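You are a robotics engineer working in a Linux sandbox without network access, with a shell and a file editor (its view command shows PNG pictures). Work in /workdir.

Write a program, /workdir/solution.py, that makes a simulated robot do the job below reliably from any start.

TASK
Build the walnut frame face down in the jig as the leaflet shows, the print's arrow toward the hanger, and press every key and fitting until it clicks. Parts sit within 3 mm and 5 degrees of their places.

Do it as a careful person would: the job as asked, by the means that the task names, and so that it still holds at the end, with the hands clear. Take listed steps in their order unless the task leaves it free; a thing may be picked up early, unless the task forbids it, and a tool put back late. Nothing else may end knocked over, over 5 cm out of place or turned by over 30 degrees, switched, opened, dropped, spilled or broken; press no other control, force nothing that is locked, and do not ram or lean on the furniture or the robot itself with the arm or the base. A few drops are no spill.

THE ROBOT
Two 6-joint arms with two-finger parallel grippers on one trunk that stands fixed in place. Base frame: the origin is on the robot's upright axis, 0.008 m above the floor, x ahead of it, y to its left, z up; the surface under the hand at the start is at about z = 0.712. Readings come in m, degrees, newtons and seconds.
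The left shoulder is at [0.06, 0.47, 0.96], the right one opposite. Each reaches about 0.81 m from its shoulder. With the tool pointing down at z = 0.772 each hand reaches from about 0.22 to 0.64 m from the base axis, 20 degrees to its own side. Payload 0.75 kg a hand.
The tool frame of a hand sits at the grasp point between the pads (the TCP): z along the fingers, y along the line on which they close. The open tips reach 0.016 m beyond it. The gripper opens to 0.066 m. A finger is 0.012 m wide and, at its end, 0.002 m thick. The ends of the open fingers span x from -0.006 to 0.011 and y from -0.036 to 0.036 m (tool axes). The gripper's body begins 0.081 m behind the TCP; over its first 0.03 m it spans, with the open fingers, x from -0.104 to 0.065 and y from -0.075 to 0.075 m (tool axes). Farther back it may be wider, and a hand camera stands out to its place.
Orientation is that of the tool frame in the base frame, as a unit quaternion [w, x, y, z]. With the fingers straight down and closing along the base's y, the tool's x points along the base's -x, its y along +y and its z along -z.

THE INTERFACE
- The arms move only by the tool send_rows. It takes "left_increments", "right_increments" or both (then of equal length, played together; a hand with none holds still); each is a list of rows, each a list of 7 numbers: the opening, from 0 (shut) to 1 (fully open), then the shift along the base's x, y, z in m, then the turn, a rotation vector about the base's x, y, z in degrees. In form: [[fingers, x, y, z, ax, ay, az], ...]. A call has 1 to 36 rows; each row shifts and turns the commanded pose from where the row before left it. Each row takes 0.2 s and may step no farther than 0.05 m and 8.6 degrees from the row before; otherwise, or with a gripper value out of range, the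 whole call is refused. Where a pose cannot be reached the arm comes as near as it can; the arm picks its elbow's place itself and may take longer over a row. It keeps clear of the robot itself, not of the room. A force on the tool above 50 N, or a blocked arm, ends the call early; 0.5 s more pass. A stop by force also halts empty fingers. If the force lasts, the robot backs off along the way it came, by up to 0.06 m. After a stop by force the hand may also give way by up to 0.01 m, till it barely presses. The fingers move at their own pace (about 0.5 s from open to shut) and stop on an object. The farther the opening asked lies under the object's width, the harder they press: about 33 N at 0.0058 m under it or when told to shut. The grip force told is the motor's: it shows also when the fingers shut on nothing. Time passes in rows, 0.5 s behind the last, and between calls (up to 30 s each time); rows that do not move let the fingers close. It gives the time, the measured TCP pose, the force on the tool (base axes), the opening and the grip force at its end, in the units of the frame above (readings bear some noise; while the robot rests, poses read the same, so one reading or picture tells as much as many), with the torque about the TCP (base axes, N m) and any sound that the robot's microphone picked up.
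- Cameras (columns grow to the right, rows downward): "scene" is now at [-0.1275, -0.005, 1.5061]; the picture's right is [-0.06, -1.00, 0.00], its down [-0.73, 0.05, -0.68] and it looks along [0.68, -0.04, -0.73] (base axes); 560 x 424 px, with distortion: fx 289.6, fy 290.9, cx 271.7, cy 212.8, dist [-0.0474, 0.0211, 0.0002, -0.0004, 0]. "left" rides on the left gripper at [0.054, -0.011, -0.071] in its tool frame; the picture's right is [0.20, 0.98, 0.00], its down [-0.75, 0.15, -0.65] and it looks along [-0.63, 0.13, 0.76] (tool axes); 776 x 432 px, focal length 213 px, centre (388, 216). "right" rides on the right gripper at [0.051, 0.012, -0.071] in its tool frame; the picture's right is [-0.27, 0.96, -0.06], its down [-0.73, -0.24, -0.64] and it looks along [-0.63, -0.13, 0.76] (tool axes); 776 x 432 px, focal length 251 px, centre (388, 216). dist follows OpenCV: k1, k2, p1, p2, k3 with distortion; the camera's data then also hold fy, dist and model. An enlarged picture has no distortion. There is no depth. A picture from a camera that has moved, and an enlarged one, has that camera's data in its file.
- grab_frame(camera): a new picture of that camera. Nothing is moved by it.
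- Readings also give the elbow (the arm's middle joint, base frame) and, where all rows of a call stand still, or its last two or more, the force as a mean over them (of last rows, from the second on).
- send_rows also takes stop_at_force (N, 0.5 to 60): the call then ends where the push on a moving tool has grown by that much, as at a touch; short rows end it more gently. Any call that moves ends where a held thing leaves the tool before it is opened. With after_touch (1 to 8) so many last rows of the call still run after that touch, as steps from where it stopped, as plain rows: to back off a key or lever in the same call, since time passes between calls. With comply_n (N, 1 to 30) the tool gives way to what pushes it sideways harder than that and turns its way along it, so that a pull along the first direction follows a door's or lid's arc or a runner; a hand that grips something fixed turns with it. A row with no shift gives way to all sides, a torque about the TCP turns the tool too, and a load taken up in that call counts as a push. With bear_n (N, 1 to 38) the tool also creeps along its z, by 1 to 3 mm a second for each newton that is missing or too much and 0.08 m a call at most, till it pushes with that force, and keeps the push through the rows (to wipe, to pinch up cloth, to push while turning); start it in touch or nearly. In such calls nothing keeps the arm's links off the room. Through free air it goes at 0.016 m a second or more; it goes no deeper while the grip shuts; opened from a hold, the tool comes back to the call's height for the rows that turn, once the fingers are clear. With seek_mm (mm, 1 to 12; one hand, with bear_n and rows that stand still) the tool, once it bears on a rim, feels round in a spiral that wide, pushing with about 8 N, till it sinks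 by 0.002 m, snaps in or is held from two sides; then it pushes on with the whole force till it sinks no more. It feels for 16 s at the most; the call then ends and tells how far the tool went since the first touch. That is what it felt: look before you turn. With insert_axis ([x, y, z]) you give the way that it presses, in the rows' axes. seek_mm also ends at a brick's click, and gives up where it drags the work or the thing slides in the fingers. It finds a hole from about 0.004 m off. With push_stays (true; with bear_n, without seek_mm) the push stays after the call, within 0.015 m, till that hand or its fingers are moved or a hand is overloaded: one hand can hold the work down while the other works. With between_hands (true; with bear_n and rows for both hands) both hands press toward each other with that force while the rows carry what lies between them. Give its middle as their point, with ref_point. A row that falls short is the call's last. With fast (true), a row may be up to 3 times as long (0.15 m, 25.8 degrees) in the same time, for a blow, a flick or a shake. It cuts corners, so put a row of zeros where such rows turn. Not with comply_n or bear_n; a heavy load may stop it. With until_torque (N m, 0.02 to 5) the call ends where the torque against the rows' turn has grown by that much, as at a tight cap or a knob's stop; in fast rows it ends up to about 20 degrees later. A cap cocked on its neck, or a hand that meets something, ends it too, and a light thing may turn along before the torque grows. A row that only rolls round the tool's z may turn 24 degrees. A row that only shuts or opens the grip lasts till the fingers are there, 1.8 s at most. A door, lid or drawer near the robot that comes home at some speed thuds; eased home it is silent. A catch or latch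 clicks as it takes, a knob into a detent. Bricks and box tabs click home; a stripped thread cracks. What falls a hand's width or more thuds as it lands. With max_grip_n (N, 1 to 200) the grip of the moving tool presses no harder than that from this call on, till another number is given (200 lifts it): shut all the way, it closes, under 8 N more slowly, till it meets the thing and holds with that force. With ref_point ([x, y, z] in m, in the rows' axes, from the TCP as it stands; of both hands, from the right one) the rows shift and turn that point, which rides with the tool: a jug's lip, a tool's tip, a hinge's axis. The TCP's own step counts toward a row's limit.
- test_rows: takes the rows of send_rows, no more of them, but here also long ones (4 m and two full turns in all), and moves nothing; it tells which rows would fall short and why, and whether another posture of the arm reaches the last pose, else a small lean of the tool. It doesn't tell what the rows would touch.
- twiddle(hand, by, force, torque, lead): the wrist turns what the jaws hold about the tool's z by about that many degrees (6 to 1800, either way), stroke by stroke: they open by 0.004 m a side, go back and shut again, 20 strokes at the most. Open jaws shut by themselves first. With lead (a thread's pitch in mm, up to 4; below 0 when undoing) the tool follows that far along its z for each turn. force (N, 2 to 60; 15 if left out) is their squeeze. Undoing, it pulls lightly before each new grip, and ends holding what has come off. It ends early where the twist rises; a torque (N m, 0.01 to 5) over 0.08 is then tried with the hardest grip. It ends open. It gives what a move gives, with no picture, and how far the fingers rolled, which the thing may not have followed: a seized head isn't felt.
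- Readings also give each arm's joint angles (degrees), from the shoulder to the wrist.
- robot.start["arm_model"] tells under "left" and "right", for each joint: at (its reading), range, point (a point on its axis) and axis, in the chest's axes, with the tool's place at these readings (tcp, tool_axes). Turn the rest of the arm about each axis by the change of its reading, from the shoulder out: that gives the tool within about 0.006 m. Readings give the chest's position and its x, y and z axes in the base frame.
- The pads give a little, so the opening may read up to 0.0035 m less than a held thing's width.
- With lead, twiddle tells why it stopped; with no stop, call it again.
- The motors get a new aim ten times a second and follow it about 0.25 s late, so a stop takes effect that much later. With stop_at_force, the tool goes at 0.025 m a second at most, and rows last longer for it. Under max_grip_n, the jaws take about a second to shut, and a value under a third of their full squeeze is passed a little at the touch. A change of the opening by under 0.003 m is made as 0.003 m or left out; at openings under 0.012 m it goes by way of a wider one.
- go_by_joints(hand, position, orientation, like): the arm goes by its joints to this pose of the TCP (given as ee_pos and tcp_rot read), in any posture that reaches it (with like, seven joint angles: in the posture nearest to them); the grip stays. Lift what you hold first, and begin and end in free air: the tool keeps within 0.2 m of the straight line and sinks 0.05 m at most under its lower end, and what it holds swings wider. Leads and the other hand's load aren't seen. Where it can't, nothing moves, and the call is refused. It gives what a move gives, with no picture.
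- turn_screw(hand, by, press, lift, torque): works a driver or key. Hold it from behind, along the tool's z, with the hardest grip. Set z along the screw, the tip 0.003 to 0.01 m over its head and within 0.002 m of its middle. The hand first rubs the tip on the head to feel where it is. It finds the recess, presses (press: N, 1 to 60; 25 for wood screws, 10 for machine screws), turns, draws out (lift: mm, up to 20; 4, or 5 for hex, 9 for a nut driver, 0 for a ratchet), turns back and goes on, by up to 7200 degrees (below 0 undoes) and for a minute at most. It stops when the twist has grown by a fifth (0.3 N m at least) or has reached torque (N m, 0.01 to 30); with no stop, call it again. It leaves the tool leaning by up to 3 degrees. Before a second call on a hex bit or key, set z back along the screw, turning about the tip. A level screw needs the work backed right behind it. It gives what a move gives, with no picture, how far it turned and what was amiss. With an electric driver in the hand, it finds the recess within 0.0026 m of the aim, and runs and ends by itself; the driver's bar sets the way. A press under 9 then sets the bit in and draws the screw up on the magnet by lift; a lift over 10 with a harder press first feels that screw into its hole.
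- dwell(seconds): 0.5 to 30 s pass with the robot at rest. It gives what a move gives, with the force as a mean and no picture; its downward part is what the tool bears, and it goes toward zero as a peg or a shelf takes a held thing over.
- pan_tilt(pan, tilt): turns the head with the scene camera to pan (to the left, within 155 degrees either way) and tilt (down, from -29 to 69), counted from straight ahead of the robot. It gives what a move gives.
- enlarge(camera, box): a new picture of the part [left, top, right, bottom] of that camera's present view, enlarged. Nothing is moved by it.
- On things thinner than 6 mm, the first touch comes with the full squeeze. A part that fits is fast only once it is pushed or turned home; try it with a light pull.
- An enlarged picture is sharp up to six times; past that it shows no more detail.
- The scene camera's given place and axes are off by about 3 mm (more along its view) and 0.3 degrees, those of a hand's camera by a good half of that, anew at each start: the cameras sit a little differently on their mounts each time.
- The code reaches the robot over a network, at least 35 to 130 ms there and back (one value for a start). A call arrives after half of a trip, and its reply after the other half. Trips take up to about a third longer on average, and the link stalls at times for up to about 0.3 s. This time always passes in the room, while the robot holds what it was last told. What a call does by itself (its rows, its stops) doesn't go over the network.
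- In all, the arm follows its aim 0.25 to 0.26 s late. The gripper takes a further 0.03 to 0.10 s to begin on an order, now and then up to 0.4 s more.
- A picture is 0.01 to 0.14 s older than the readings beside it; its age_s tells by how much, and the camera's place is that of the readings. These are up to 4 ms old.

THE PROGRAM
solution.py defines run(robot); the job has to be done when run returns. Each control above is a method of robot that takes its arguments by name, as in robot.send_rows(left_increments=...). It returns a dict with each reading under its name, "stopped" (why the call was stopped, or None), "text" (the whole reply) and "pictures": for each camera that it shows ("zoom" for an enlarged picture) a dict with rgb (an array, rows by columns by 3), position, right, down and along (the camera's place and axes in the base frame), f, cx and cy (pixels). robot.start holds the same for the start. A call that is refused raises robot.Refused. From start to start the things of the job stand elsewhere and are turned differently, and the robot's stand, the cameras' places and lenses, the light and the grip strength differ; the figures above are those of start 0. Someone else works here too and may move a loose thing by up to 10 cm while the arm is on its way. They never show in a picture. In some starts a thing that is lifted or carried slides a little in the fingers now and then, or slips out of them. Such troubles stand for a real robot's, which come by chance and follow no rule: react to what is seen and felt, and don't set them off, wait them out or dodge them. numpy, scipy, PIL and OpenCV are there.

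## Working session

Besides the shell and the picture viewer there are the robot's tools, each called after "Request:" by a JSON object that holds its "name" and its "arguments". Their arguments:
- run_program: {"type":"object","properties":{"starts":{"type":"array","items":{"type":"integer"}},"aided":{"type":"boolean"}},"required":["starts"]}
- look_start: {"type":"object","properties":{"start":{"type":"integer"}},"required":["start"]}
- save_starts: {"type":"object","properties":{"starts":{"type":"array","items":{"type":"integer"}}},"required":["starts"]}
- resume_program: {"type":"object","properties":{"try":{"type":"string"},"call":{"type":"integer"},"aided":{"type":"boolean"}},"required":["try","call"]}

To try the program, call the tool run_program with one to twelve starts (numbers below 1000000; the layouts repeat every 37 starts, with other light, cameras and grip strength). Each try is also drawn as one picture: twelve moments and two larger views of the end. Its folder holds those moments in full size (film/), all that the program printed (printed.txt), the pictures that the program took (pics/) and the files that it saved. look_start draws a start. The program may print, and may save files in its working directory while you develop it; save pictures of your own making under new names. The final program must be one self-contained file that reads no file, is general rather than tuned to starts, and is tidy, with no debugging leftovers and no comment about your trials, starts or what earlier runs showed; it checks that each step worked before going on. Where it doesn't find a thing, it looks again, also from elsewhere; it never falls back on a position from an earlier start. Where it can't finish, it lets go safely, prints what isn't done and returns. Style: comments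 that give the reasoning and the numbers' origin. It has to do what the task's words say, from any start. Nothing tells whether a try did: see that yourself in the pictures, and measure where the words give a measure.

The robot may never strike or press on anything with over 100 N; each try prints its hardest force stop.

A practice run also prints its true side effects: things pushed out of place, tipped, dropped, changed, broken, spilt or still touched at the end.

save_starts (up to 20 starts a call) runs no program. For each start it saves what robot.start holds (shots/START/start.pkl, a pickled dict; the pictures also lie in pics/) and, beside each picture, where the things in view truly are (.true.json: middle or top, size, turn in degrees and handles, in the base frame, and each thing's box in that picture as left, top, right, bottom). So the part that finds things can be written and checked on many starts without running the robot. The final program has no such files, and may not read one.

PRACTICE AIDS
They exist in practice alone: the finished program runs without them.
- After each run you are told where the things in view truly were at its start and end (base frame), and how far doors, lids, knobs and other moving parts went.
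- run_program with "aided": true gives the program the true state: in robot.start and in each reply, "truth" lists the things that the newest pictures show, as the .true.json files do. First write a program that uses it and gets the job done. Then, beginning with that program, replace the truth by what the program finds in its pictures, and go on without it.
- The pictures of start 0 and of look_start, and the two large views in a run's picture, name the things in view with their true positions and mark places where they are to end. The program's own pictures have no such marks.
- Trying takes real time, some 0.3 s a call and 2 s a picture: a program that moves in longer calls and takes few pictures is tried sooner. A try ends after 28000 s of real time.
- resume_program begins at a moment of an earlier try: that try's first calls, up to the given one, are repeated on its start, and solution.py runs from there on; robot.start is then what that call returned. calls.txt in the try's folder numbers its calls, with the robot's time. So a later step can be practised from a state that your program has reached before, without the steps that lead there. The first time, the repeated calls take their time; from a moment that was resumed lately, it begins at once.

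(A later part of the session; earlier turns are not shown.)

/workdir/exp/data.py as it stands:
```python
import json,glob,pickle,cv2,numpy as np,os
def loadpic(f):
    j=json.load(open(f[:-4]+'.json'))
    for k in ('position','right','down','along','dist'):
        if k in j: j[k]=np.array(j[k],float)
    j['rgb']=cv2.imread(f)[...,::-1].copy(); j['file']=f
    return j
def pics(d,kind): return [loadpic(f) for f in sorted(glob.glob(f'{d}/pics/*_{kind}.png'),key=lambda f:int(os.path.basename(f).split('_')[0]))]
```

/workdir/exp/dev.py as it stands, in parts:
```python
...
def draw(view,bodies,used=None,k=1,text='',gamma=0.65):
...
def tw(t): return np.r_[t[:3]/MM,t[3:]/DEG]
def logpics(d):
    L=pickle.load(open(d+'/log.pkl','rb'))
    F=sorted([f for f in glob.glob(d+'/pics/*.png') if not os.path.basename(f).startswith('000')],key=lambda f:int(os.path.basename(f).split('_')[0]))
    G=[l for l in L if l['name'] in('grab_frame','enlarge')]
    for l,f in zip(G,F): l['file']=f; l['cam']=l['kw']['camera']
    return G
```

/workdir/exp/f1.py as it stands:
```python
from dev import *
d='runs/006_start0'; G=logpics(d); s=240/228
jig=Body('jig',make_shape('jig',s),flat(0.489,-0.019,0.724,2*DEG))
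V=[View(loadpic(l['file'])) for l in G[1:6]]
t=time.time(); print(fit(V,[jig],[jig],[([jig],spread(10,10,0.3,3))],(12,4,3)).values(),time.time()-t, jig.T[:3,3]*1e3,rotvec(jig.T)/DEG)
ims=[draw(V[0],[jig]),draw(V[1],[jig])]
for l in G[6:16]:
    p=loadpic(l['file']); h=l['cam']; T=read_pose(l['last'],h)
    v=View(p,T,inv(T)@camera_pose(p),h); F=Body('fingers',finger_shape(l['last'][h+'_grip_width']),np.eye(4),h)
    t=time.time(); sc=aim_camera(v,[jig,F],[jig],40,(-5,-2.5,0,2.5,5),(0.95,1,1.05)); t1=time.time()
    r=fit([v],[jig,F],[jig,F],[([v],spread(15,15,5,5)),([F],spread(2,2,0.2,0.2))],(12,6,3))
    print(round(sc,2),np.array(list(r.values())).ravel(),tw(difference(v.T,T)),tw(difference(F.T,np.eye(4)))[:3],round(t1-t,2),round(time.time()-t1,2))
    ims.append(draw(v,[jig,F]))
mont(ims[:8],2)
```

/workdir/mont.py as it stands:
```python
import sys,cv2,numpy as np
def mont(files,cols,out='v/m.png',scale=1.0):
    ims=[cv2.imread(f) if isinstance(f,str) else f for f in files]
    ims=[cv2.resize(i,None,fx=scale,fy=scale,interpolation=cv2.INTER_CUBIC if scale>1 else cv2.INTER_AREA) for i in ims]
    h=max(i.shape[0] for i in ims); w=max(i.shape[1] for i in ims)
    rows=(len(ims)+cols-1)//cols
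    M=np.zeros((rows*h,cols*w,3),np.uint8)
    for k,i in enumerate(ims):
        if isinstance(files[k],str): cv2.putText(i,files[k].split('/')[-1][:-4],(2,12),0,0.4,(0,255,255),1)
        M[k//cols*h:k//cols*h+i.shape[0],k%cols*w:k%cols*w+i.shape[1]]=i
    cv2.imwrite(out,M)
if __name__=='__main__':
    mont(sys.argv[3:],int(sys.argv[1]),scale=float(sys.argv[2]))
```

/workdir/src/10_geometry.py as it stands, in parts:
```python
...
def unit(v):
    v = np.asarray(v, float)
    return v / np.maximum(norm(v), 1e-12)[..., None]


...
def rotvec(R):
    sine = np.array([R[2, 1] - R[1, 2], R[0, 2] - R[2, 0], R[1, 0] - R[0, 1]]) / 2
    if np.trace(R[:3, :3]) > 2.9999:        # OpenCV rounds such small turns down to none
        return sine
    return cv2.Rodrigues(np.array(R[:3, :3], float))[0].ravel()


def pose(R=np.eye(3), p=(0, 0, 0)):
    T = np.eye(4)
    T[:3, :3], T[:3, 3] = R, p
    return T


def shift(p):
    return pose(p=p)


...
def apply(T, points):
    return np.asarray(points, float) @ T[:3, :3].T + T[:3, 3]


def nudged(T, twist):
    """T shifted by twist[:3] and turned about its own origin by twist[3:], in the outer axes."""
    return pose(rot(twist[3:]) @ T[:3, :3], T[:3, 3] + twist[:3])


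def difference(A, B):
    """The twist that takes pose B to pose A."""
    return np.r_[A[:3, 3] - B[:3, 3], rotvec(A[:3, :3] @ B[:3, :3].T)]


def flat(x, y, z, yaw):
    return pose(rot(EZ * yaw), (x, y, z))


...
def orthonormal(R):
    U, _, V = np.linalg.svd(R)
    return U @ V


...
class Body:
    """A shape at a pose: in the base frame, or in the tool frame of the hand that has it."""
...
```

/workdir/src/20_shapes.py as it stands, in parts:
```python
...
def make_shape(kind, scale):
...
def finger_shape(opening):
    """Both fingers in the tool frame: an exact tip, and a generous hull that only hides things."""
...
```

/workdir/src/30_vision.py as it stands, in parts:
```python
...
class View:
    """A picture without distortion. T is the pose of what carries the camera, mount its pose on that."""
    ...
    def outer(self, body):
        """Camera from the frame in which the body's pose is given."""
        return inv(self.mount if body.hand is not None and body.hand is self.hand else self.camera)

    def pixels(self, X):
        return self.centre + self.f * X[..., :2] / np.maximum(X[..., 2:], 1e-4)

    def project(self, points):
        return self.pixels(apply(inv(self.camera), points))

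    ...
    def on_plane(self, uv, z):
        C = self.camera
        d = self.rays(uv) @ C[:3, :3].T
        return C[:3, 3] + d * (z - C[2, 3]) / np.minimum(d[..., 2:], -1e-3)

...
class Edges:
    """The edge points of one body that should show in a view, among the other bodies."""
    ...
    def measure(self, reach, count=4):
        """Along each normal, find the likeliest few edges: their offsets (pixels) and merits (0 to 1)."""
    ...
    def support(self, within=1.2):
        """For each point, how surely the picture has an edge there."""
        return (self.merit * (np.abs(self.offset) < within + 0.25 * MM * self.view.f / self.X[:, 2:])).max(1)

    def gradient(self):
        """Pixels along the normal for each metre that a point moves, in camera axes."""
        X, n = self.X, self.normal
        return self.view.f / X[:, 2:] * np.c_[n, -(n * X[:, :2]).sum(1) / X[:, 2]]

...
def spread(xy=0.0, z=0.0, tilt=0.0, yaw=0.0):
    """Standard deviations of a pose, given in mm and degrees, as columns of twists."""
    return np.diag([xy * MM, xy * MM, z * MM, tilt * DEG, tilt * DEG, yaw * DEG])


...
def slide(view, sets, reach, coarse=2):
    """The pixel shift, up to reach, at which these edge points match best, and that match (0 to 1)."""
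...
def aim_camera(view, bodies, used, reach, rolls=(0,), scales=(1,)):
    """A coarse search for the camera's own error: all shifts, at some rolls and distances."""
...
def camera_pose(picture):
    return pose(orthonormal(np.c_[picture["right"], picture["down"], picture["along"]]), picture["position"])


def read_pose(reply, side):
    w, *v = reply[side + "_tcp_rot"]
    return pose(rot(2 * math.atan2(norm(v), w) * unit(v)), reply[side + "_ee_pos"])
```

```bash
cd /workdir; python3 exp/f1.py
```

```text
dict_values([(np.float64(0.7445482866043613), 1605)]) 0.051987409591674805 [487.38 -18.94 725.84] [0.11 0.13 1.78]
0.7 [  0.75 273.     0.84  31.  ] [ -4.54 -14.82  -4.14   3.38  -5.3   -5.88] [-2.17 -1.47 -0.95] 0.07 0.02
0.55 [  0.91 349.     0.78  97.  ] [ 1.2  -9.83 -9.27  3.35 -5.73 -4.75] [-1.08 -1.64 -1.71] 0.07 0.02
0.6 [  0.76 286.     0.76  85.  ] [ 2.31 -7.48 -5.67  1.53 -6.27 -2.62] [-0.35 -1.82 -2.32] 0.06 0.02
0.67 [  0.86 403.     0.87  31.  ] [-0.6  -8.02 -9.51  2.89 -5.96 -4.94] [-2.34 -1.57 -1.05] 0.07 0.03
0.41 [  0.42 336.     0.76  96.  ] [10.04 36.65 20.48 -1.99 -0.37 -9.79] [-1.32 -1.71 -1.3 ] 0.06 0.02
0.75 [  0.83 271.     0.82  92.  ] [  4.77 -12.9   -4.71   3.61  -6.05  -3.69] [-0.71 -1.66 -2.66] 0.06 0.02
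0.46 [  0.75 232.     0.78  32.  ] [  0.38 -11.95  -8.13   3.39  -5.72  -4.29] [-2.11 -1.1  -0.93] 0.05 0.02
0.48 [  0.74 298.     0.76  98.  ] [ -1.19 -18.79  -1.15   2.57  -4.81  -6.36] [-1.45 -1.5  -1.32] 0.06 0.02
0.46 [  0.37 341.     0.79  89.  ] [ -5.11 -13.43 -12.16  -5.04  -5.16  -6.26] [-0.62 -1.89 -2.88] 0.05 0.02
0.79 [  0.8  266.     0.82  33.  ] [  7.8  -14.41   1.07   2.81  -5.03  -5.16] [-2.23 -1.03 -1.01] 0.06 0.02
```

View /workdir/v/m.png

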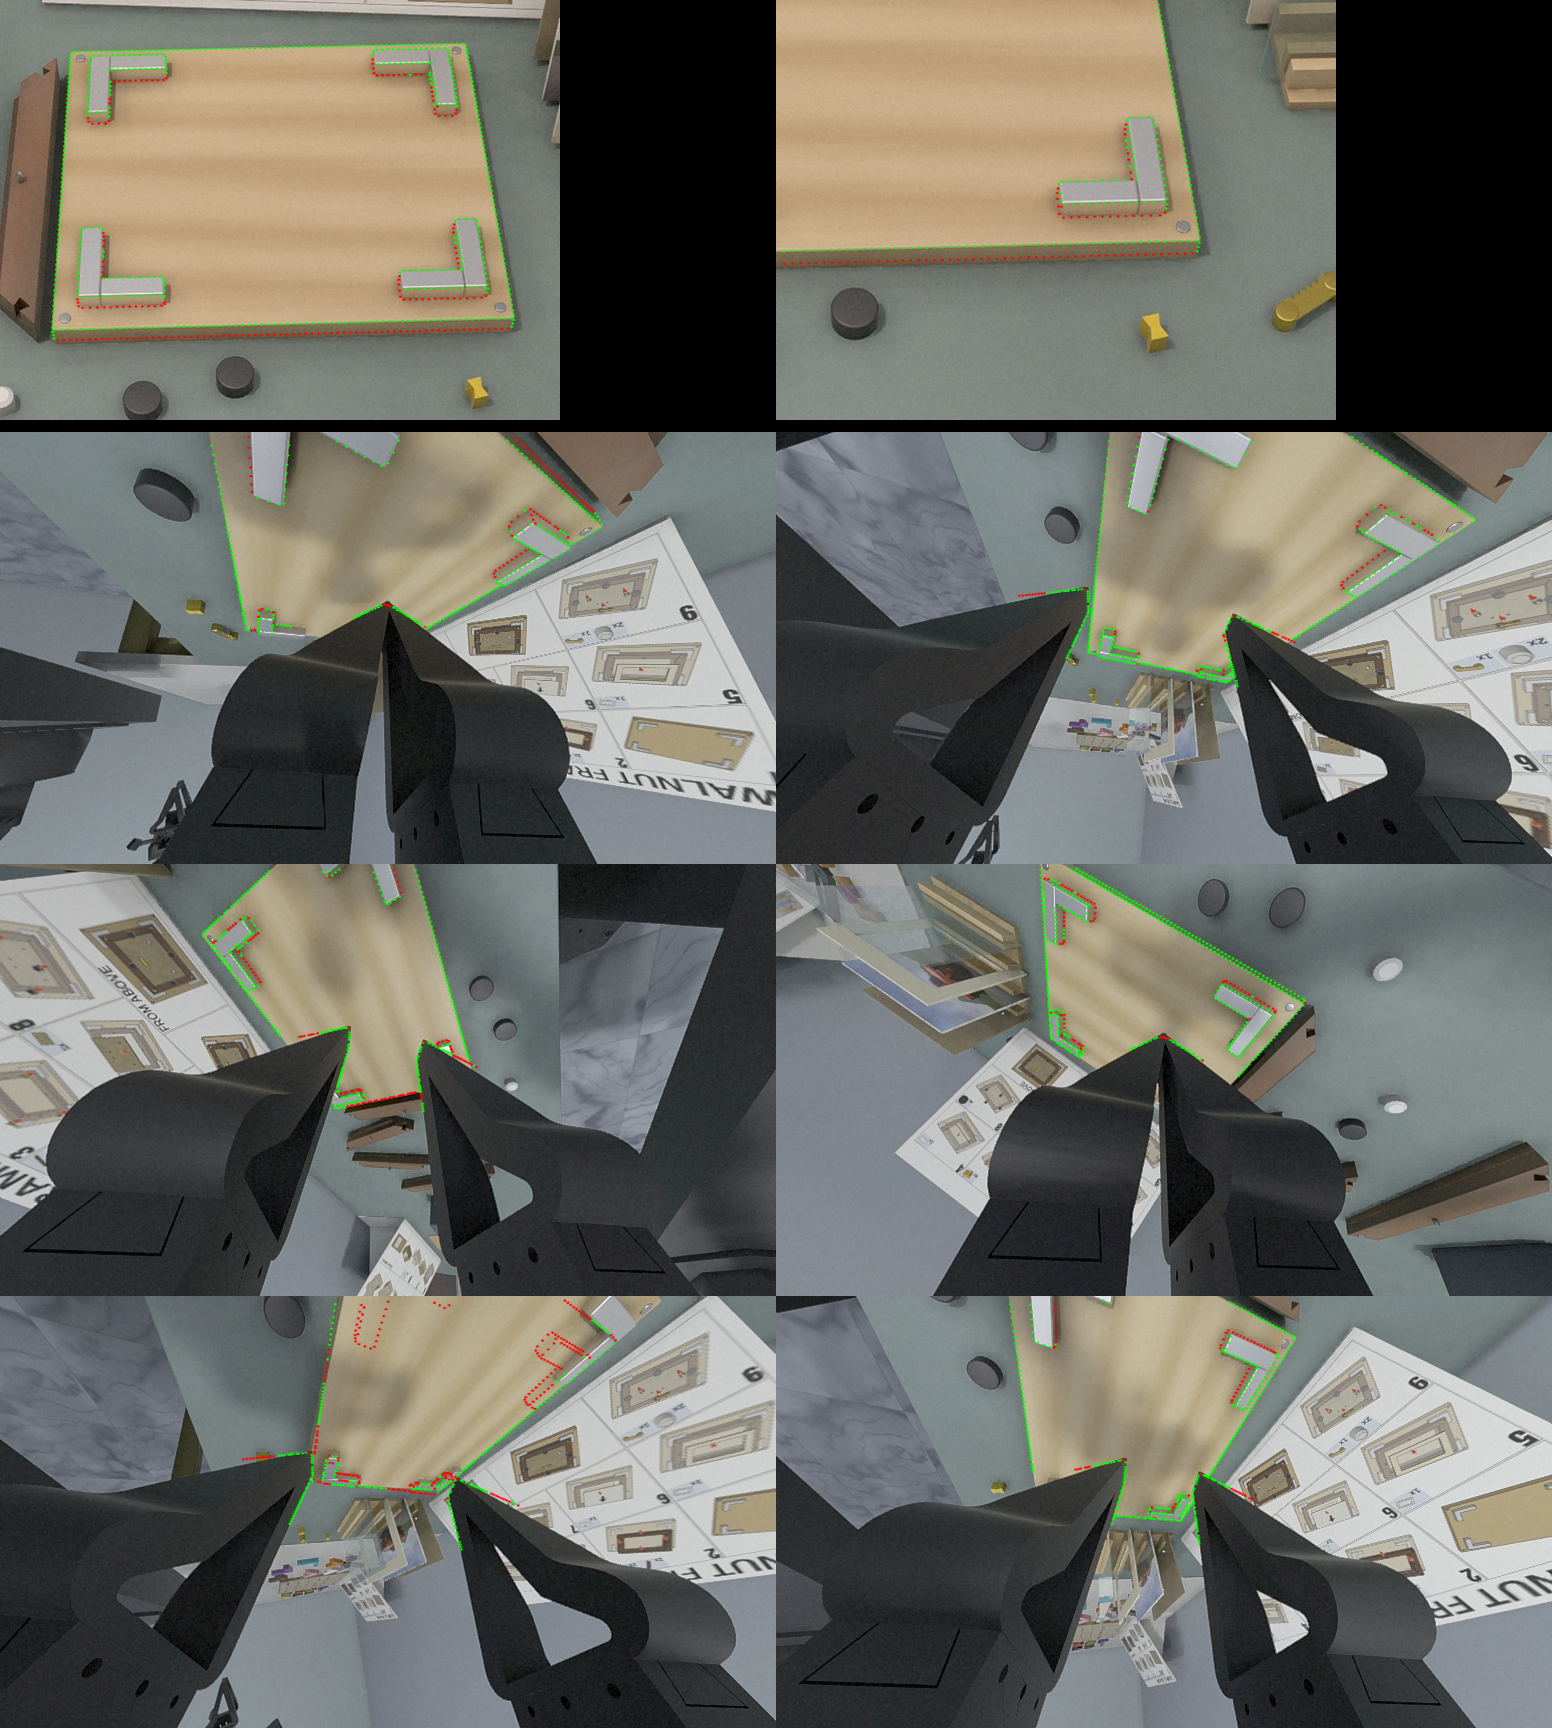

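```bash
cd /workdir; python3 - <<'E'
import pickle,json,numpy as np
s=pickle.load(open('runs/006_start0/start.pkl','rb'))
print(json.dumps(s['arm_model']))
for t in s['truth']: print(t)
print(s['text'][:1500])
E
cat exp/plot.py; cat runs/006_start0/pics/010_left.json; ls runs/006_start2 runs/006_start7
```

```text
{"left": {"at": [55.84, 35.63, 0.0, 52.23, 0.03, 93.2, 55.7], "range": [[-175.0, 175.0], [-104.0, 70.0], [0.0, 0.0], [2.0, 178.0], [-175.0, 175.0], [-105.0, 126.0], [-175.0, 175.0]], "point": [[0.06, 0.47, -0.0481], [0.06, 0.47, 0.0], [0.06, 0.47, 0.0], [0.1853, 0.2853, 0.2091], [0.2975, 0.12, 0.2166], [0.3536, 0.0373, 0.2204], [0.3525, 0.0388, 0.1156]], "axis": [[0.0, 0.0, -1.0], [0.8275, 0.5615, 0.0], [0.0, 0.0, 0.0], [0.8275, 0.5615, 0.0], [-0.5611, 0.8269, -0.0374], [0.8275, 0.5615, -0.0005], [0.0108, -0.015, 0.9998]], "slides": [false, false, false, false, false, false, false], "tcp": [0.3516, 0.0403, 0.0207], "tool_axes": [[-0.9999, 0.0015, 0.01], [0.0017, 0.9999, 0.0149], [-0.01, 0.015, -0.9998]]}, "right": {"at": [23.26, -8.12, 0.0, 103.06, -0.03, 85.76, 23.16], "range": [[-175.0, 175.0], [-104.0, 70.0], [0.0, 0.0], [2.0, 178.0], [-175.0, 175.0], [-105.0, 126.0], [-175.0, 175.0]], "point": [[0.06, -0.47, -0.048], [0.06, -0.47, 0.0], [0.06, -0.47, 0.0], [0.0752, -0.4634, 0.3054], [0.2583, -0.3847, 0.2882], [0.3498, -0.3454, 0.2795], [0.3487, -0.346, 0.1748]], "axis": [[0.0, 0.0, 1.0], [-0.395, 0.9187, 0.0], [0.0, 0.0, 0.0], [-0.395, 0.9187, 0.0], [0.9153, 0.3935, -0.0863], [-0.395, 0.9187, -0.0005], [-0.0112, -0.0053, -0.9999]], "slides": [false, false, false, false, false, false, false], "tcp": [0.3477, -0.3465, 0.0798], "tool_axes": [[-0.9999, -0.001, 0.0104], [-0.001, 1.0, -0.0053], [-0.0104, -0.0053, -0.9999]]}}
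{'name': 'long moulding', 'centre': [0.472, 0.16, 0.728], 'size': [0.24, 0.032, 0.034], 'yaw': 2.0, 'tilt': 0, 'foot_top_z': [0.711, 0.745]}
{'name': 'short moulding', 'centre': [0.569, 0.224, 0.728], 'size': [0.188, 0.032, 0.034], 'yaw': -165.0, 'tilt': 0, 'foot_top_z': [0.711, 0.745]}
{'name': 'long moulding', 'centre': [0.466, 0.415, 0.728], 'size': [0.24, 0.032, 0.034], 'yaw': 16.0, 'tilt': 0, 'foot_top_z': [0.711, 0.745]}
{'name': 'short moulding', 'centre': [0.572, 0.328, 0.728], 'size': [0.188, 0.032, 0.034], 'yaw': -9.0, 'tilt': 0, 'foot_top_z': [0.711, 0.745]}
{'name': 'acrylic pane', 'centre': [0.489, -0.319, 0.787], 'size': [0.188, 0.135, 0.003], 'yaw': -88.0, 'tilt': 87, 'foot_top_z': [0.72, 0.855]}
{'name': 'window mount', 'centre': [0.531, -0.318, 0.788], 'size': [0.188, 0.135, 0.003], 'yaw': -88.0, 'tilt': 87, 'foot_top_z': [0.72, 0.855]}
{'name': 'red pickup print', 'centre': [0.573, -0.316, 0.788], 'size': [0.188, 0.135, 0.003], 'yaw': -88.0, 'tilt': 87, 'foot_top_z': [0.72, 0.855]}
{'name': 'studded backing board', 'centre': [0.612, -0.315, 0.788], 'size': [0.188, 0.135, 0.01], 'yaw': -88.0, 'tilt': 87, 'foot_top_z': [0.72, 0.855]}
{'name': 'dovetail key', 'centre': [0.312, -0.147, 0.719], 'size': [0.017, 0.017, 0.015], 'yaw': 150.0, 'tilt': 0, 'foot_top_z': [0.711, 0.726]}
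{'name': 'retaining button', 'centre': [0.438, 0.278, 0.718], 'size': [0.025, 0.025, 0.013], 'yaw': 17.0, 'tilt': 0, 'foot_top_z': [0.711, 0.724]}
{'name': 'dovetail key', 'centre': [0.386, -0.384, 0.719], 'size': [0.017, 0.017, 0.015], 'yaw': 7.0, 'tilt': 0, 'foot_top_z': [0.711, 0.726]}
{'name': 'retaining button', 'centre': [0.324, 0.009, 0.718], 'size': [0.025, 0.025, 0.013], 'yaw': 7.0, 'tilt': 0, 'foot_top_z': [0.711, 0.724]}
{'name': 'dovetail key', 'centre': [0.396, -0.436, 0.719], 'size': [0.017, 0.017, 0.015], 'yaw': -156.0, 'tilt': 0, 'foot_top_z': [0.711, 0.726]}
{'name': 'dovetail key', 'centre': [0.455, -0.428, 0.719], 'size': [0.017, 0.017, 0.015], 'yaw': 60.0, 'tilt': 0, 'foot_top_z': [0.711, 0.726]}
{'name': 'retaining button', 'centre': [0.306, 0.068, 0.718], 'size': [0.025, 0.025, 0.013], 'yaw': 114.0, 'tilt': 0, 'foot_top_z': [0.711, 0.724]}
{'name': 'sawtooth hanger', 'centre': [0.333, -0.232, 0.717], 'size': [0.046, 0.013, 0.012], 'yaw': 124.0, 'tilt': 0, 'foot_top_z': [0.712, 0.723]}
time_s: 0.0
left_ee_pos: [0.3517, 0.0403, 0.9806]
left_tcp_rot: [-0.005, 0.001, 1.0, 0.008]
left_force: [-0.1, -0.4, 0.7]
left_ft_torque: [0.01, 0.0, 0.01]
left_grip_width: 0.066
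left_finger_force: 0.1
left_joint angles: [55.8, 35.6, 0.0, 52.2, 0.0, 93.2, 55.7]
left_elbow: [0.1851, 0.2849, 1.169]
right_ee_pos: [0.3476, -0.3465, 1.0399]
right_tcp_rot: [-0.005, -0.001, 1.0, -0.003]
right_force: [0.1, -1.0, 0.3]
right_ft_torque: [0.02, -0.02, -0.02]
right_grip_width: 0.066
right_finger_force: 0.0
right_joint angles: [23.3, -8.1, 0.0, 103.1, 0.0, 85.8, 23.2]
right_elbow: [0.0751, -0.4631, 1.265]
chest position: [-0.0002, 0.0, 0.9598]
chest axes: [[1.0, 0.0, 0.0], [0.0, 1.0, 0.0], [0.0, 0.0, 1.0]]
head pan, tilt: [-3.6, 47.1]
import cv2,numpy as np
COL=[(255,0,0),(0,0,255),(0,150,0),(200,0,200),(0,160,200),(0,0,0)]
def plot(series,title='',w=400,h=300,line=True):
    im=np.full((h,w,3),255,np.uint8)
    A=np.vstack([np.c_[x,y] for x,y in series]); lo=A.min(0); hi=A.max(0); sp=np.maximum(hi-lo,1e-9)
    f=lambda x,y:np.c_[40+(np.array(x)-lo[0])/sp[0]*(w-50),h-20-(np.array(y)-lo[1])/sp[1]*(h-40)].astype(np.int32)
    for t in np.linspace(0,1,5):
        v=lo+t*sp; p=f([v[0]],[v[1]])[0]
        cv2.line(im,(40,p[1]),(w,p[1]),(225,)*3); cv2.line(im,(p[0],20),(p[0],h-20),(225,)*3)
        cv2.putText(im,'%.4g'%v[1],(0,p[1]),0,0.33,(0,0,0)); cv2.putText(im,'%.4g'%v[0],(p[0]-20,h-5),0,0.33,(0,0,0))
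    for k,(x,y) in enumerate(series):
        P=f(x,y)
        if line: cv2.polylines(im,[P],False,COL[k%6],1,cv2.LINE_AA)
        for p in P: cv2.circle(im,tuple(p),2,COL[k%6],-1)
    cv2.putText(im,title,(45,13),0,0.45,(0,0,0)); return im
runs/006_start2:
calls.txt
film
film.png
pics
printed.txt
solution.py
start.pkl

runs/006_start7:
calls.txt
film
film.png
log.pkl
pics
printed.txt
solution.py
start.pklcat: runs/006_start0/pics/010_left.json: No such file or directory
```

```bash
cd /workdir; cat > src/40_kinematics.py <<'E'


# ---------------------------------------------------------------------------------------------
# Kinematics of one arm, from robot.start["arm_model"].
# ---------------------------------------------------------------------------------------------

JOINTS = [0, 1, 3, 4, 5, 6]     # the third of the seven joints that are listed never moves


def cross(a, b):
    return a[..., [1, 2, 0]] * b[..., [2, 0, 1]] - a[..., [2, 0, 1]] * b[..., [1, 2, 0]]


class Chain:
    def __init__(self, start, side):
        model = start["arm_model"][side]
        chest = pose(np.array(start["chest axes"]).T, start["chest position"])
        self.at = np.radians(model["at"])[JOINTS]
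        self.low, self.high = np.radians(model["range"])[JOINTS].T
        self.points = apply(chest, np.array(model["point"])[JOINTS])
        self.axes = unit(np.array(model["axis"])[JOINTS] @ chest[:3, :3].T)
        self.home = chest @ pose(orthonormal(np.array(model["tool_axes"]).T), model["tcp"])

    def links(self, q):
        """The tool's pose, a point on each joint's axis, and these axes."""
        R, t = np.eye(3), np.zeros(3)
        points, axes = np.empty((6, 3)), np.empty((6, 3))
        for i, (point, axis) in enumerate(zip(self.points, self.axes)):
            points[i], axes[i] = R @ point + t, R @ axis
            R = R @ cv2.Rodrigues(axis * (q[i] - self.at[i]))[0]
            t = points[i] - R @ point
        return pose(R, t) @ self.home, points, axes

    def tool(self, q):
        return self.links(q)[0]

    def jacobian(self, q):
        T, points, axes = self.links(q)
        return T, np.r_[cross(axes, T[:3, 3] - points).T, axes.T]

    def solve(self, T, q):
        """The joint angles near q that give the pose T, or None."""
        for _ in range(30):
            now, J = self.jacobian(q)
            error = difference(T, now)
            if np.abs(error).max() < 2e-6:
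                return q
            step = np.linalg.solve(J.T @ J + 1e-6 * np.eye(6), J.T @ error)
            q = q + step * min(1, 0.5 / np.abs(step).max())
        return None
E
cat > exp/f2.py <<'E'
from dev import *
out={}
for d,s,j0 in (('runs/006_start0',240/228,(0.489,-0.019,0.724,2*DEG)),('runs/006_start7',None,None)):
    st=pickle.load(open(d+'/start.pkl','rb')); G=logpics(d); T=st['truth']
    s=T[0]['size'][0]/0.228; pane=[t for t in T if 'pane' in t['name']][0]; z0=T[0]['foot_top_z'][0]
    jig=Body('jig',make_shape('jig',s),flat(pane['centre'][0],pane['centre'][1]+0.3,z0+0.012*s,(pane['yaw']+90)*DEG))
    V=[View(loadpic(l['file'])) for l in G[1:6]]
    m,sc=slide(V[0],[Edges(V[0],jig,[jig],6)],80); c=V[0].project(jig.T[:3,3]); jig.T[:3,3]=V[0].on_plane(c+m,jig.T[2,3])
    print(d,s,sc,fit(V,[jig],[jig],[([jig],spread(10,10,0.3,3))],(25,12,4,3)).values(), jig.T[:3,3]*1e3,rotvec(jig.T)/DEG, z0+0.012*s)
    out[d]=dict(s=s,jig=jig.T.copy(),scene=V)
    for h in ('left','right'):
        K=Chain(st,h); L=[l for l in G if l['cam']==h][:30]; R=[]
        for l in L:
            p=loadpic(l['file']); T=read_pose(l['last'],h); q=K.solve(T,np.radians(l['last'][h+'_joint angles'])[JOINTS])
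            R.append(dict(p=p,T=T,q=q,mount=inv(T)@camera_pose(p),g=l['last'][h+'_grip_width'],qc=K.solve(pose(l['R'][h],l['p'][h]),q)))
        x=np.zeros(18)
        def model(x,r): return nudged(jig.T,x[12:18])@inv(jig.T)@K.tool(r['q']+x[:6])@nudged(np.eye(4),x[6:12])
        for it in range(3):
            for r in R:
                v=View(r['p'],model(x,r),r['mount'],h); F=Body('fingers',finger_shape(r['g']),np.eye(4),h)
                if it==0: aim_camera(v,[jig,F],[jig],40,(-5,-2.5,0,2.5,5),(0.95,1,1.05))
                f=fit([v],[jig,F],[jig],[([v],spread(15,15,5,5))],(12,6,3) if it<2 else (6,3,3)); r['v']=v; r['score']=f[jig][0]
                S=np.linalg.inv(spread(15,15,5,5)); C=np.linalg.inv(S@fit.information@S); r['C']=C; r['W']=np.linalg.cholesky(np.linalg.inv(C+spread(.3,.3,.1,.1)**2)).T
            good=[r for r in R if r['score']>0.65]
            def res(x): return np.r_[np.concatenate([r['W']@difference(r['v'].T,model(x,r)) for r in good]),x[:6]/(3*DEG),x[6:9]/.003,x[9:12]/(.4*DEG),x[12:15]/.005,x[15:18]/(.5*DEG)]
            x=least_squares(res,x,loss='soft_l1',x_scale=1e-3).x
            E=np.array([tw(difference(r['v'].T,model(x,r))) for r in good])
            print(h,it,len(good),'dq',x[:6]/DEG,'mount',tw(x[6:12]),'base',tw(x[12:]),'rms',E.std(0))
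        print(' fit sd',np.mean([tw(np.sqrt(np.diag(r['C']))) for r in good],0))
        out[d][h]=dict(R=R,x=x,K=K)
pickle.dump(out,open('/tmp/f2.pkl','wb'))
E
python3 exp/f2.py
```

```text
runs/006_start0 1.0526315789473684 0.7829154183931439 dict_values([(np.float64(0.7445482866043613), 1605)]) [487.38 -18.94 725.84] [0.11 0.13 1.78] 0.7236315789473684
left 0 25 dq [ 2.18  0.2   0.09 -6.24 -2.39 -0.5 ] mount [-1.24  1.31  1.06 -0.02  0.03  0.01] base [-0.51 -2.53 -4.64  0.5  -0.03  0.18] rms [0.78 0.83 0.97 0.19 0.24 0.11]
left 1 30 dq [ 2.18  0.15  0.13 -6.24 -2.39 -0.49] mount [-1.47  1.37  1.14  0.01  0.09  0.01] base [-0.46 -2.48 -4.97  0.47 -0.07  0.17] rms [0.88 1.04 2.73 0.36 0.51 0.12]
left 2 30 dq [ 2.17  0.11  0.14 -6.22 -2.38 -0.51] mount [-1.43  1.34  1.16 -0.01  0.07  0.01] base [-0.53 -2.47 -5.26  0.51 -0.03  0.17] rms [0.79 0.79 0.91 0.18 0.22 0.1 ]
 fit sd [0.72 0.95 0.73 0.24 0.24 0.13]
right 0 15 dq [-0.33  0.01  0.36  1.31 -1.23  4.16] mount [-2.94  1.29  0.25 -0.04  0.89  0.04] base [ 0.17 -2.27 -0.99 -0.65 -0.16  0.17] rms [4.88 8.44 3.77 1.01 1.2  0.52]
right 1 17 dq [-0.64 -0.27  0.4   1.71 -0.85  3.53] mount [-1.49  0.9  -1.3   0.05  0.3   0.04] base [ 0.75  0.05 -4.73 -0.24 -0.13  0.04] rms [4.93 7.61 4.39 1.17 1.32 0.5 ]
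right 2 16 dq [-0.67 -0.32  0.46  1.71 -0.95  3.37] mount [-1.14  0.3  -0.68 -0.01  0.12  0.04] base [ 0.23  0.19 -4.23 -0.11  0.22 -0.01] rms [4.87 6.12 4.43 0.97 1.29 0.47]
 fit sd [1.31 1.18 0.87 0.27 0.36 0.14]
runs/006_start7 1.0043859649122806 0.6615628733218295 dict_values([(np.float64(0.7596201899050474), 2001)]) [479.62 -65.47 733.17] [-0.2   0.2   2.11] 0.7290526315789473
left 0 30 dq [ 0.43 -0.05  0.34 -1.04 -0.66 -2.81] mount [ 1.32 -0.65 -0.62  0.09  0.01  0.04] base [ 3.22 -2.49 -2.19  0.01  0.11 -0.1 ] rms [1.31 0.94 1.24 0.27 0.58 0.12]
left 1 30 dq [ 0.44 -0.02  0.37 -1.04 -0.67 -2.77] mount [ 1.27 -0.68 -0.6   0.1   0.01  0.04] base [ 3.55 -2.57 -1.68 -0.03  0.09 -0.12] rms [1.31 0.87 1.16 0.2  0.58 0.09]
left 2 30 dq [ 0.43 -0.02  0.33 -1.04 -0.66 -2.79] mount [ 1.33 -0.62 -0.64  0.1   0.01  0.04] base [ 3.31 -2.49 -1.92 -0.01  0.1  -0.11] rms [1.4  0.85 1.12 0.2  0.61 0.09]
 fit sd [0.87 0.75 0.72 0.23 0.29 0.11]
right 0 29 dq [-1.09  0.07 -0.17  3.02 -2.29  2.58] mount [ 0.55  1.41 -3.61  0.02 -0.08  0.03] base [-7.79 -3.81 -0.76 -0.17  0.24 -0.1 ] rms [1.34 0.84 1.12 0.15 0.42 0.14]
right 1 30 dq [-1.1   0.06 -0.15  3.01 -2.31  2.57] mount [ 0.46  1.35 -3.53  0.02 -0.06  0.03] base [-7.85 -3.72 -0.58 -0.14  0.25 -0.11] rms [1.62 0.92 1.54 0.17 0.53 0.14]
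right 2 30 dq [-1.1   0.06 -0.15  3.02 -2.31  2.57] mount [ 0.49  1.45 -3.52  0.03 -0.06  0.03] base [-7.83 -3.71 -0.65 -0.15  0.26 -0.11] rms [1.29 0.82 1.12 0.15 0.41 0.13]
 fit sd [1.17 1.03 0.77 0.26 0.33 0.13]
```

```bash
cd /workdir; cat > exp/f3.py <<'E'
from dev import *
O=pickle.load(open('/tmp/f2.pkl','rb'))
o=O['runs/006_start0']; jig=Body('jig',make_shape('jig',o['s']),o['jig'])
ims=[]
for r in o['right']['R'][:12]:
    F=Body('fingers',finger_shape(r['g']),np.eye(4),r['v'].hand)
    ims.append(draw(r['v'],[jig,F],text='%.2f'%r['score']))
mont(ims,3,scale=0.75)
E
python3 exp/f3.py
```

```text
(no output)
```

View /workdir/v/m.png

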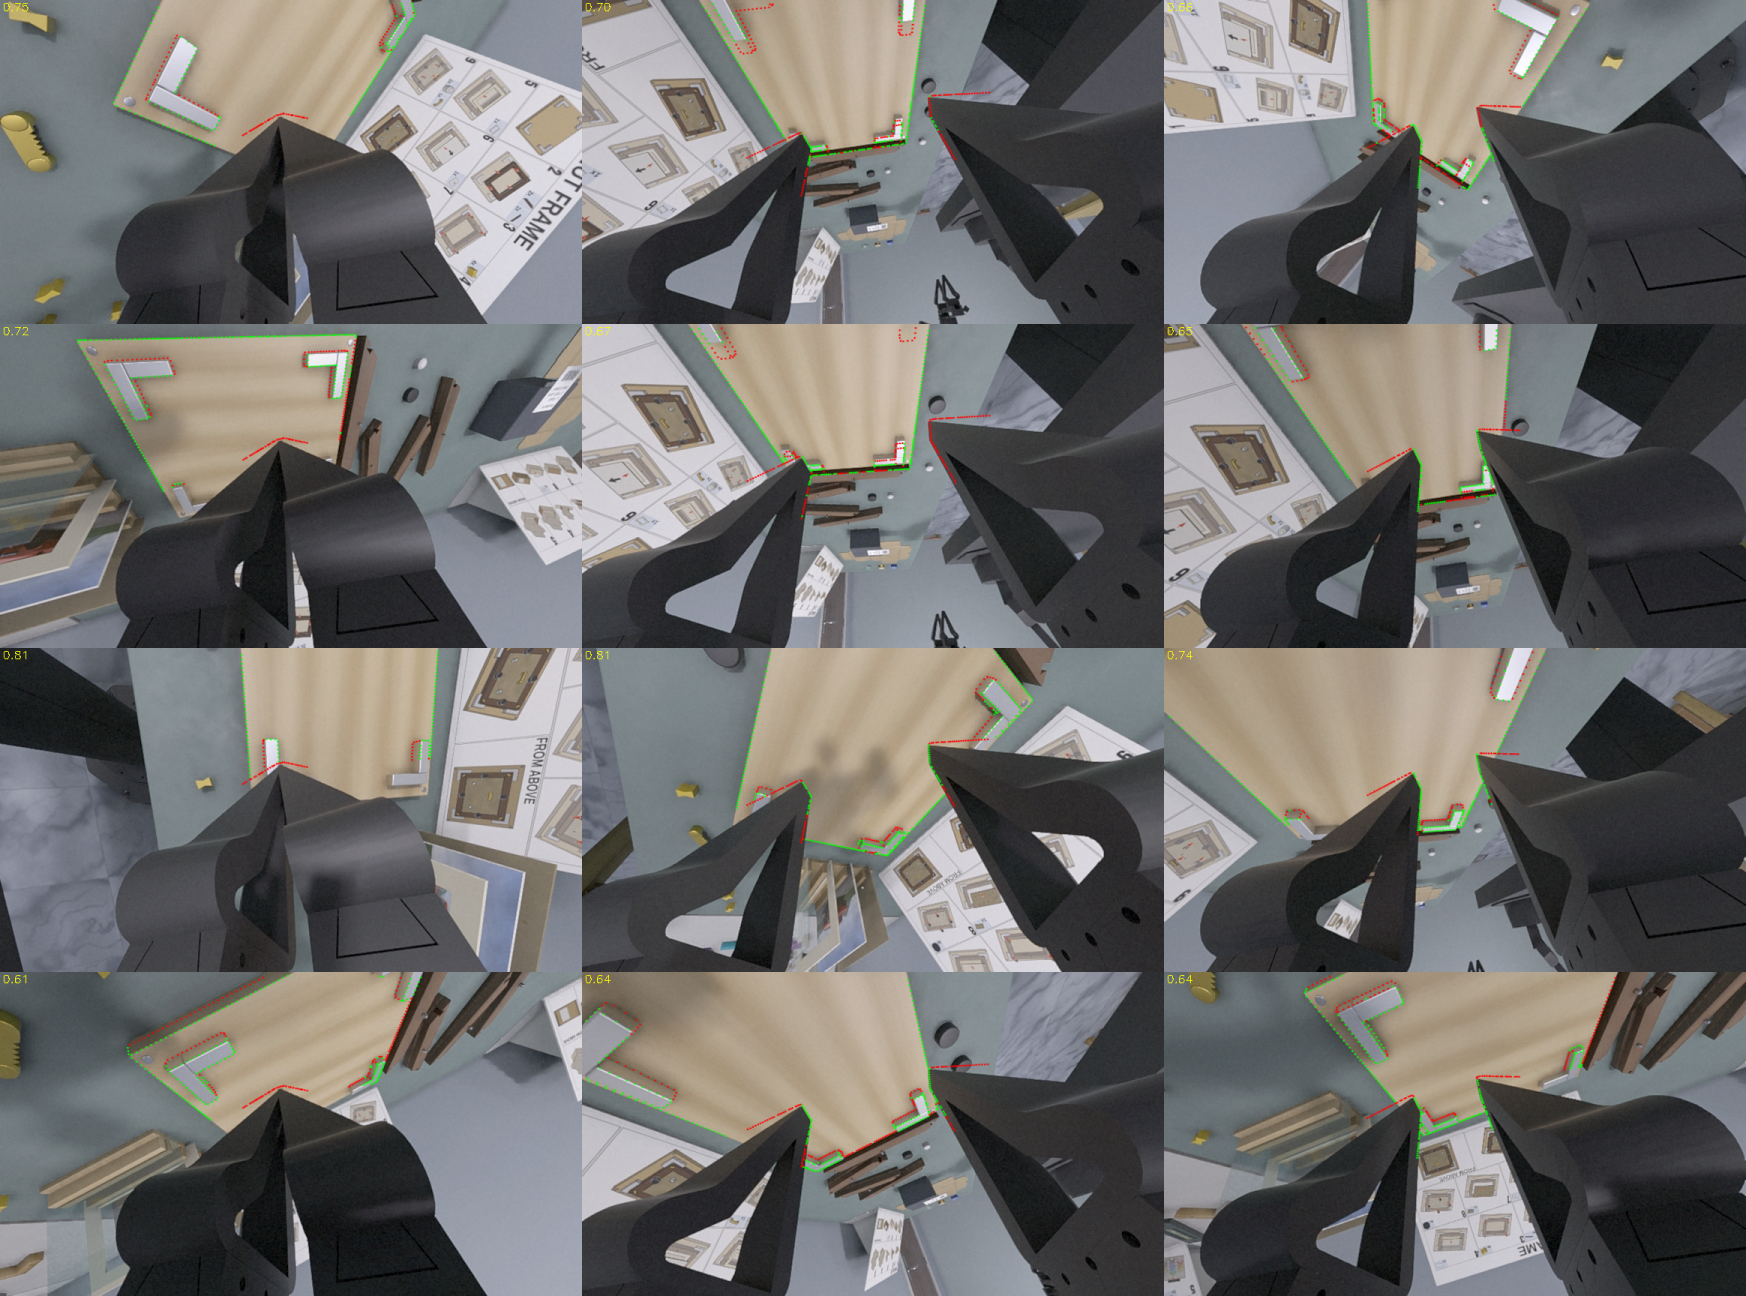

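```bash
cd /workdir
cat >> exp/dev.py <<'E'
from scipy.spatial import cKDTree
def refine(items,names,maker,reach=4,prior=2.0):
    """items: (views, body, bodies, basis, arg) with the body's own pose free by basis. One Gauss-Newton step on DIM."""
    H=np.eye(len(names))/prior**2; g=np.zeros(len(names)); cache={}
    for views,body,bodies,basis,arg in items:
        if arg not in cache:
            P=maker(arg); dP=[]
            key=lambda S:np.c_[S.points,np.abs(S.directions)*1e-3]
            for n in names:
                DIM[n]+=0.005; Q=maker(arg); DIM[n]-=0.005
                d,i=cKDTree(key(Q)).query(key(P)); D=(Q.points[i]-P.points)/0.005; D[d>5e-5]=0; dP.append(D)
            cache[arg]=P,np.array(dP)
        body.shape,dP=cache[arg]; A=[];B=[];O=[];M=[]
        for v in views:
            e=Edges(v,body,bodies)
            if not len(e): continue
            e.measure(reach); T=v.outer(body)@body.T
            A.append(np.einsum('nj,knj->nk',e.gradient()@T[:3,:3],dP[:,e.index])); B.append(e.jacobian(v.outer(body),body.T)@basis); O.append(e.offset); M.append(e.merit)
        if not A: continue
        A,B,O,M=map(np.concatenate,(A,B,O,M)); w=M*np.exp(-.5*(O/(reach*0.5))**2); t=w.sum(1); r=(w*O).sum(1)/(t+1e-9); w=t/(t+.25)/(3+len(t)/50)/0.5**2
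        Bi=np.linalg.inv((B.T*w)@B+np.eye(B.shape[1])); AB=(A.T*w)@B
        H+=(A.T*w)@A-AB@Bi@AB.T; g+=(A.T*w)@r-AB@Bi@((B.T*w)@r)
    C=np.linalg.inv(H); d=C@g
    for n,x in zip(names,d): DIM[n]+=x
    cache={}
    for views,body,bodies,basis,arg in items:
        if arg not in cache: cache[arg]=maker(arg)
        body.shape=cache[arg]
    return ' '.join('%s=%.2f(%.2f)'%(n,DIM[n],s) for n,s in zip(names,np.sqrt(np.diag(C))))
KIND={'long moulding':'long','short moulding':'short','dovetail key':'key','retaining button':'button','wall buffer':'buffer','sawtooth hanger':'hanger'}
def truth_bodies(T,s=None):
    s=s or [t for t in T if t['name']=='long moulding'][0]['size'][0]/0.228; S={}; out=[]
    for t in T:
        k=KIND.get(t['name'])
        if not k: continue
        if k not in S: S[k]=make_shape(k,s)
        P=flat(*t['centre'],t['yaw']*DEG)@shift(-S[k].centre); b=Body(k,S[k],P); b.truth=t; out.append(b)
    return out,s
def crop(view,bodies,b,size=180,pad=1.25,at=None,rad=None,text='',raw=False):
    X=b.middle if at is None else at; c=view.project(X) if b.hand is None else view.pixels(apply(view.outer(b),X)); Z=apply(view.outer(b),X)[2]
    r=(rad or b.shape.radius)*pad*view.f/Z; k=size/2/r
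    M=np.array([[k,0,size/2-.5-k*c[0]],[0,k,size/2-.5-k*c[1]]])
    im=cv2.warpAffine((255*(view.rgb[...,::-1]/255.)**0.65).astype(np.uint8),M,(size,size),flags=cv2.INTER_CUBIC)
    if not raw:
      for bb in ([b] if at is None else bodies):
        e=Edges(view,bb,bodies)
        if len(e):
            e.measure(3)
            for p,s in zip(e.uv@M[:,:2].T+M[:,2],e.support()): cv2.circle(im,tuple(np.round(p*16).astype(int)),12,(0,255,0) if s>0.3 else (0,0,255),-1,cv2.LINE_AA,4)
    cv2.putText(im,text,(2,11),0,0.38,(0,255,255)); return im
E
cat > exp/f4.py <<'E'
from dev import *
ims=[]
for k in (0,7):
    d='runs/006_start%d'%k; G=logpics(d)
    Z=[l for l in G if l['name']=='enlarge' and l['cam']!='scene']
    ims+=[cv2.putText(cv2.imread(l['file']),l['file'][9:],(5,25),0,0.8,(0,255,255),2) for l in Z]
mont(ims,6,scale=0.36)
E
python3 exp/f4.py
```

```text
(no output)
```

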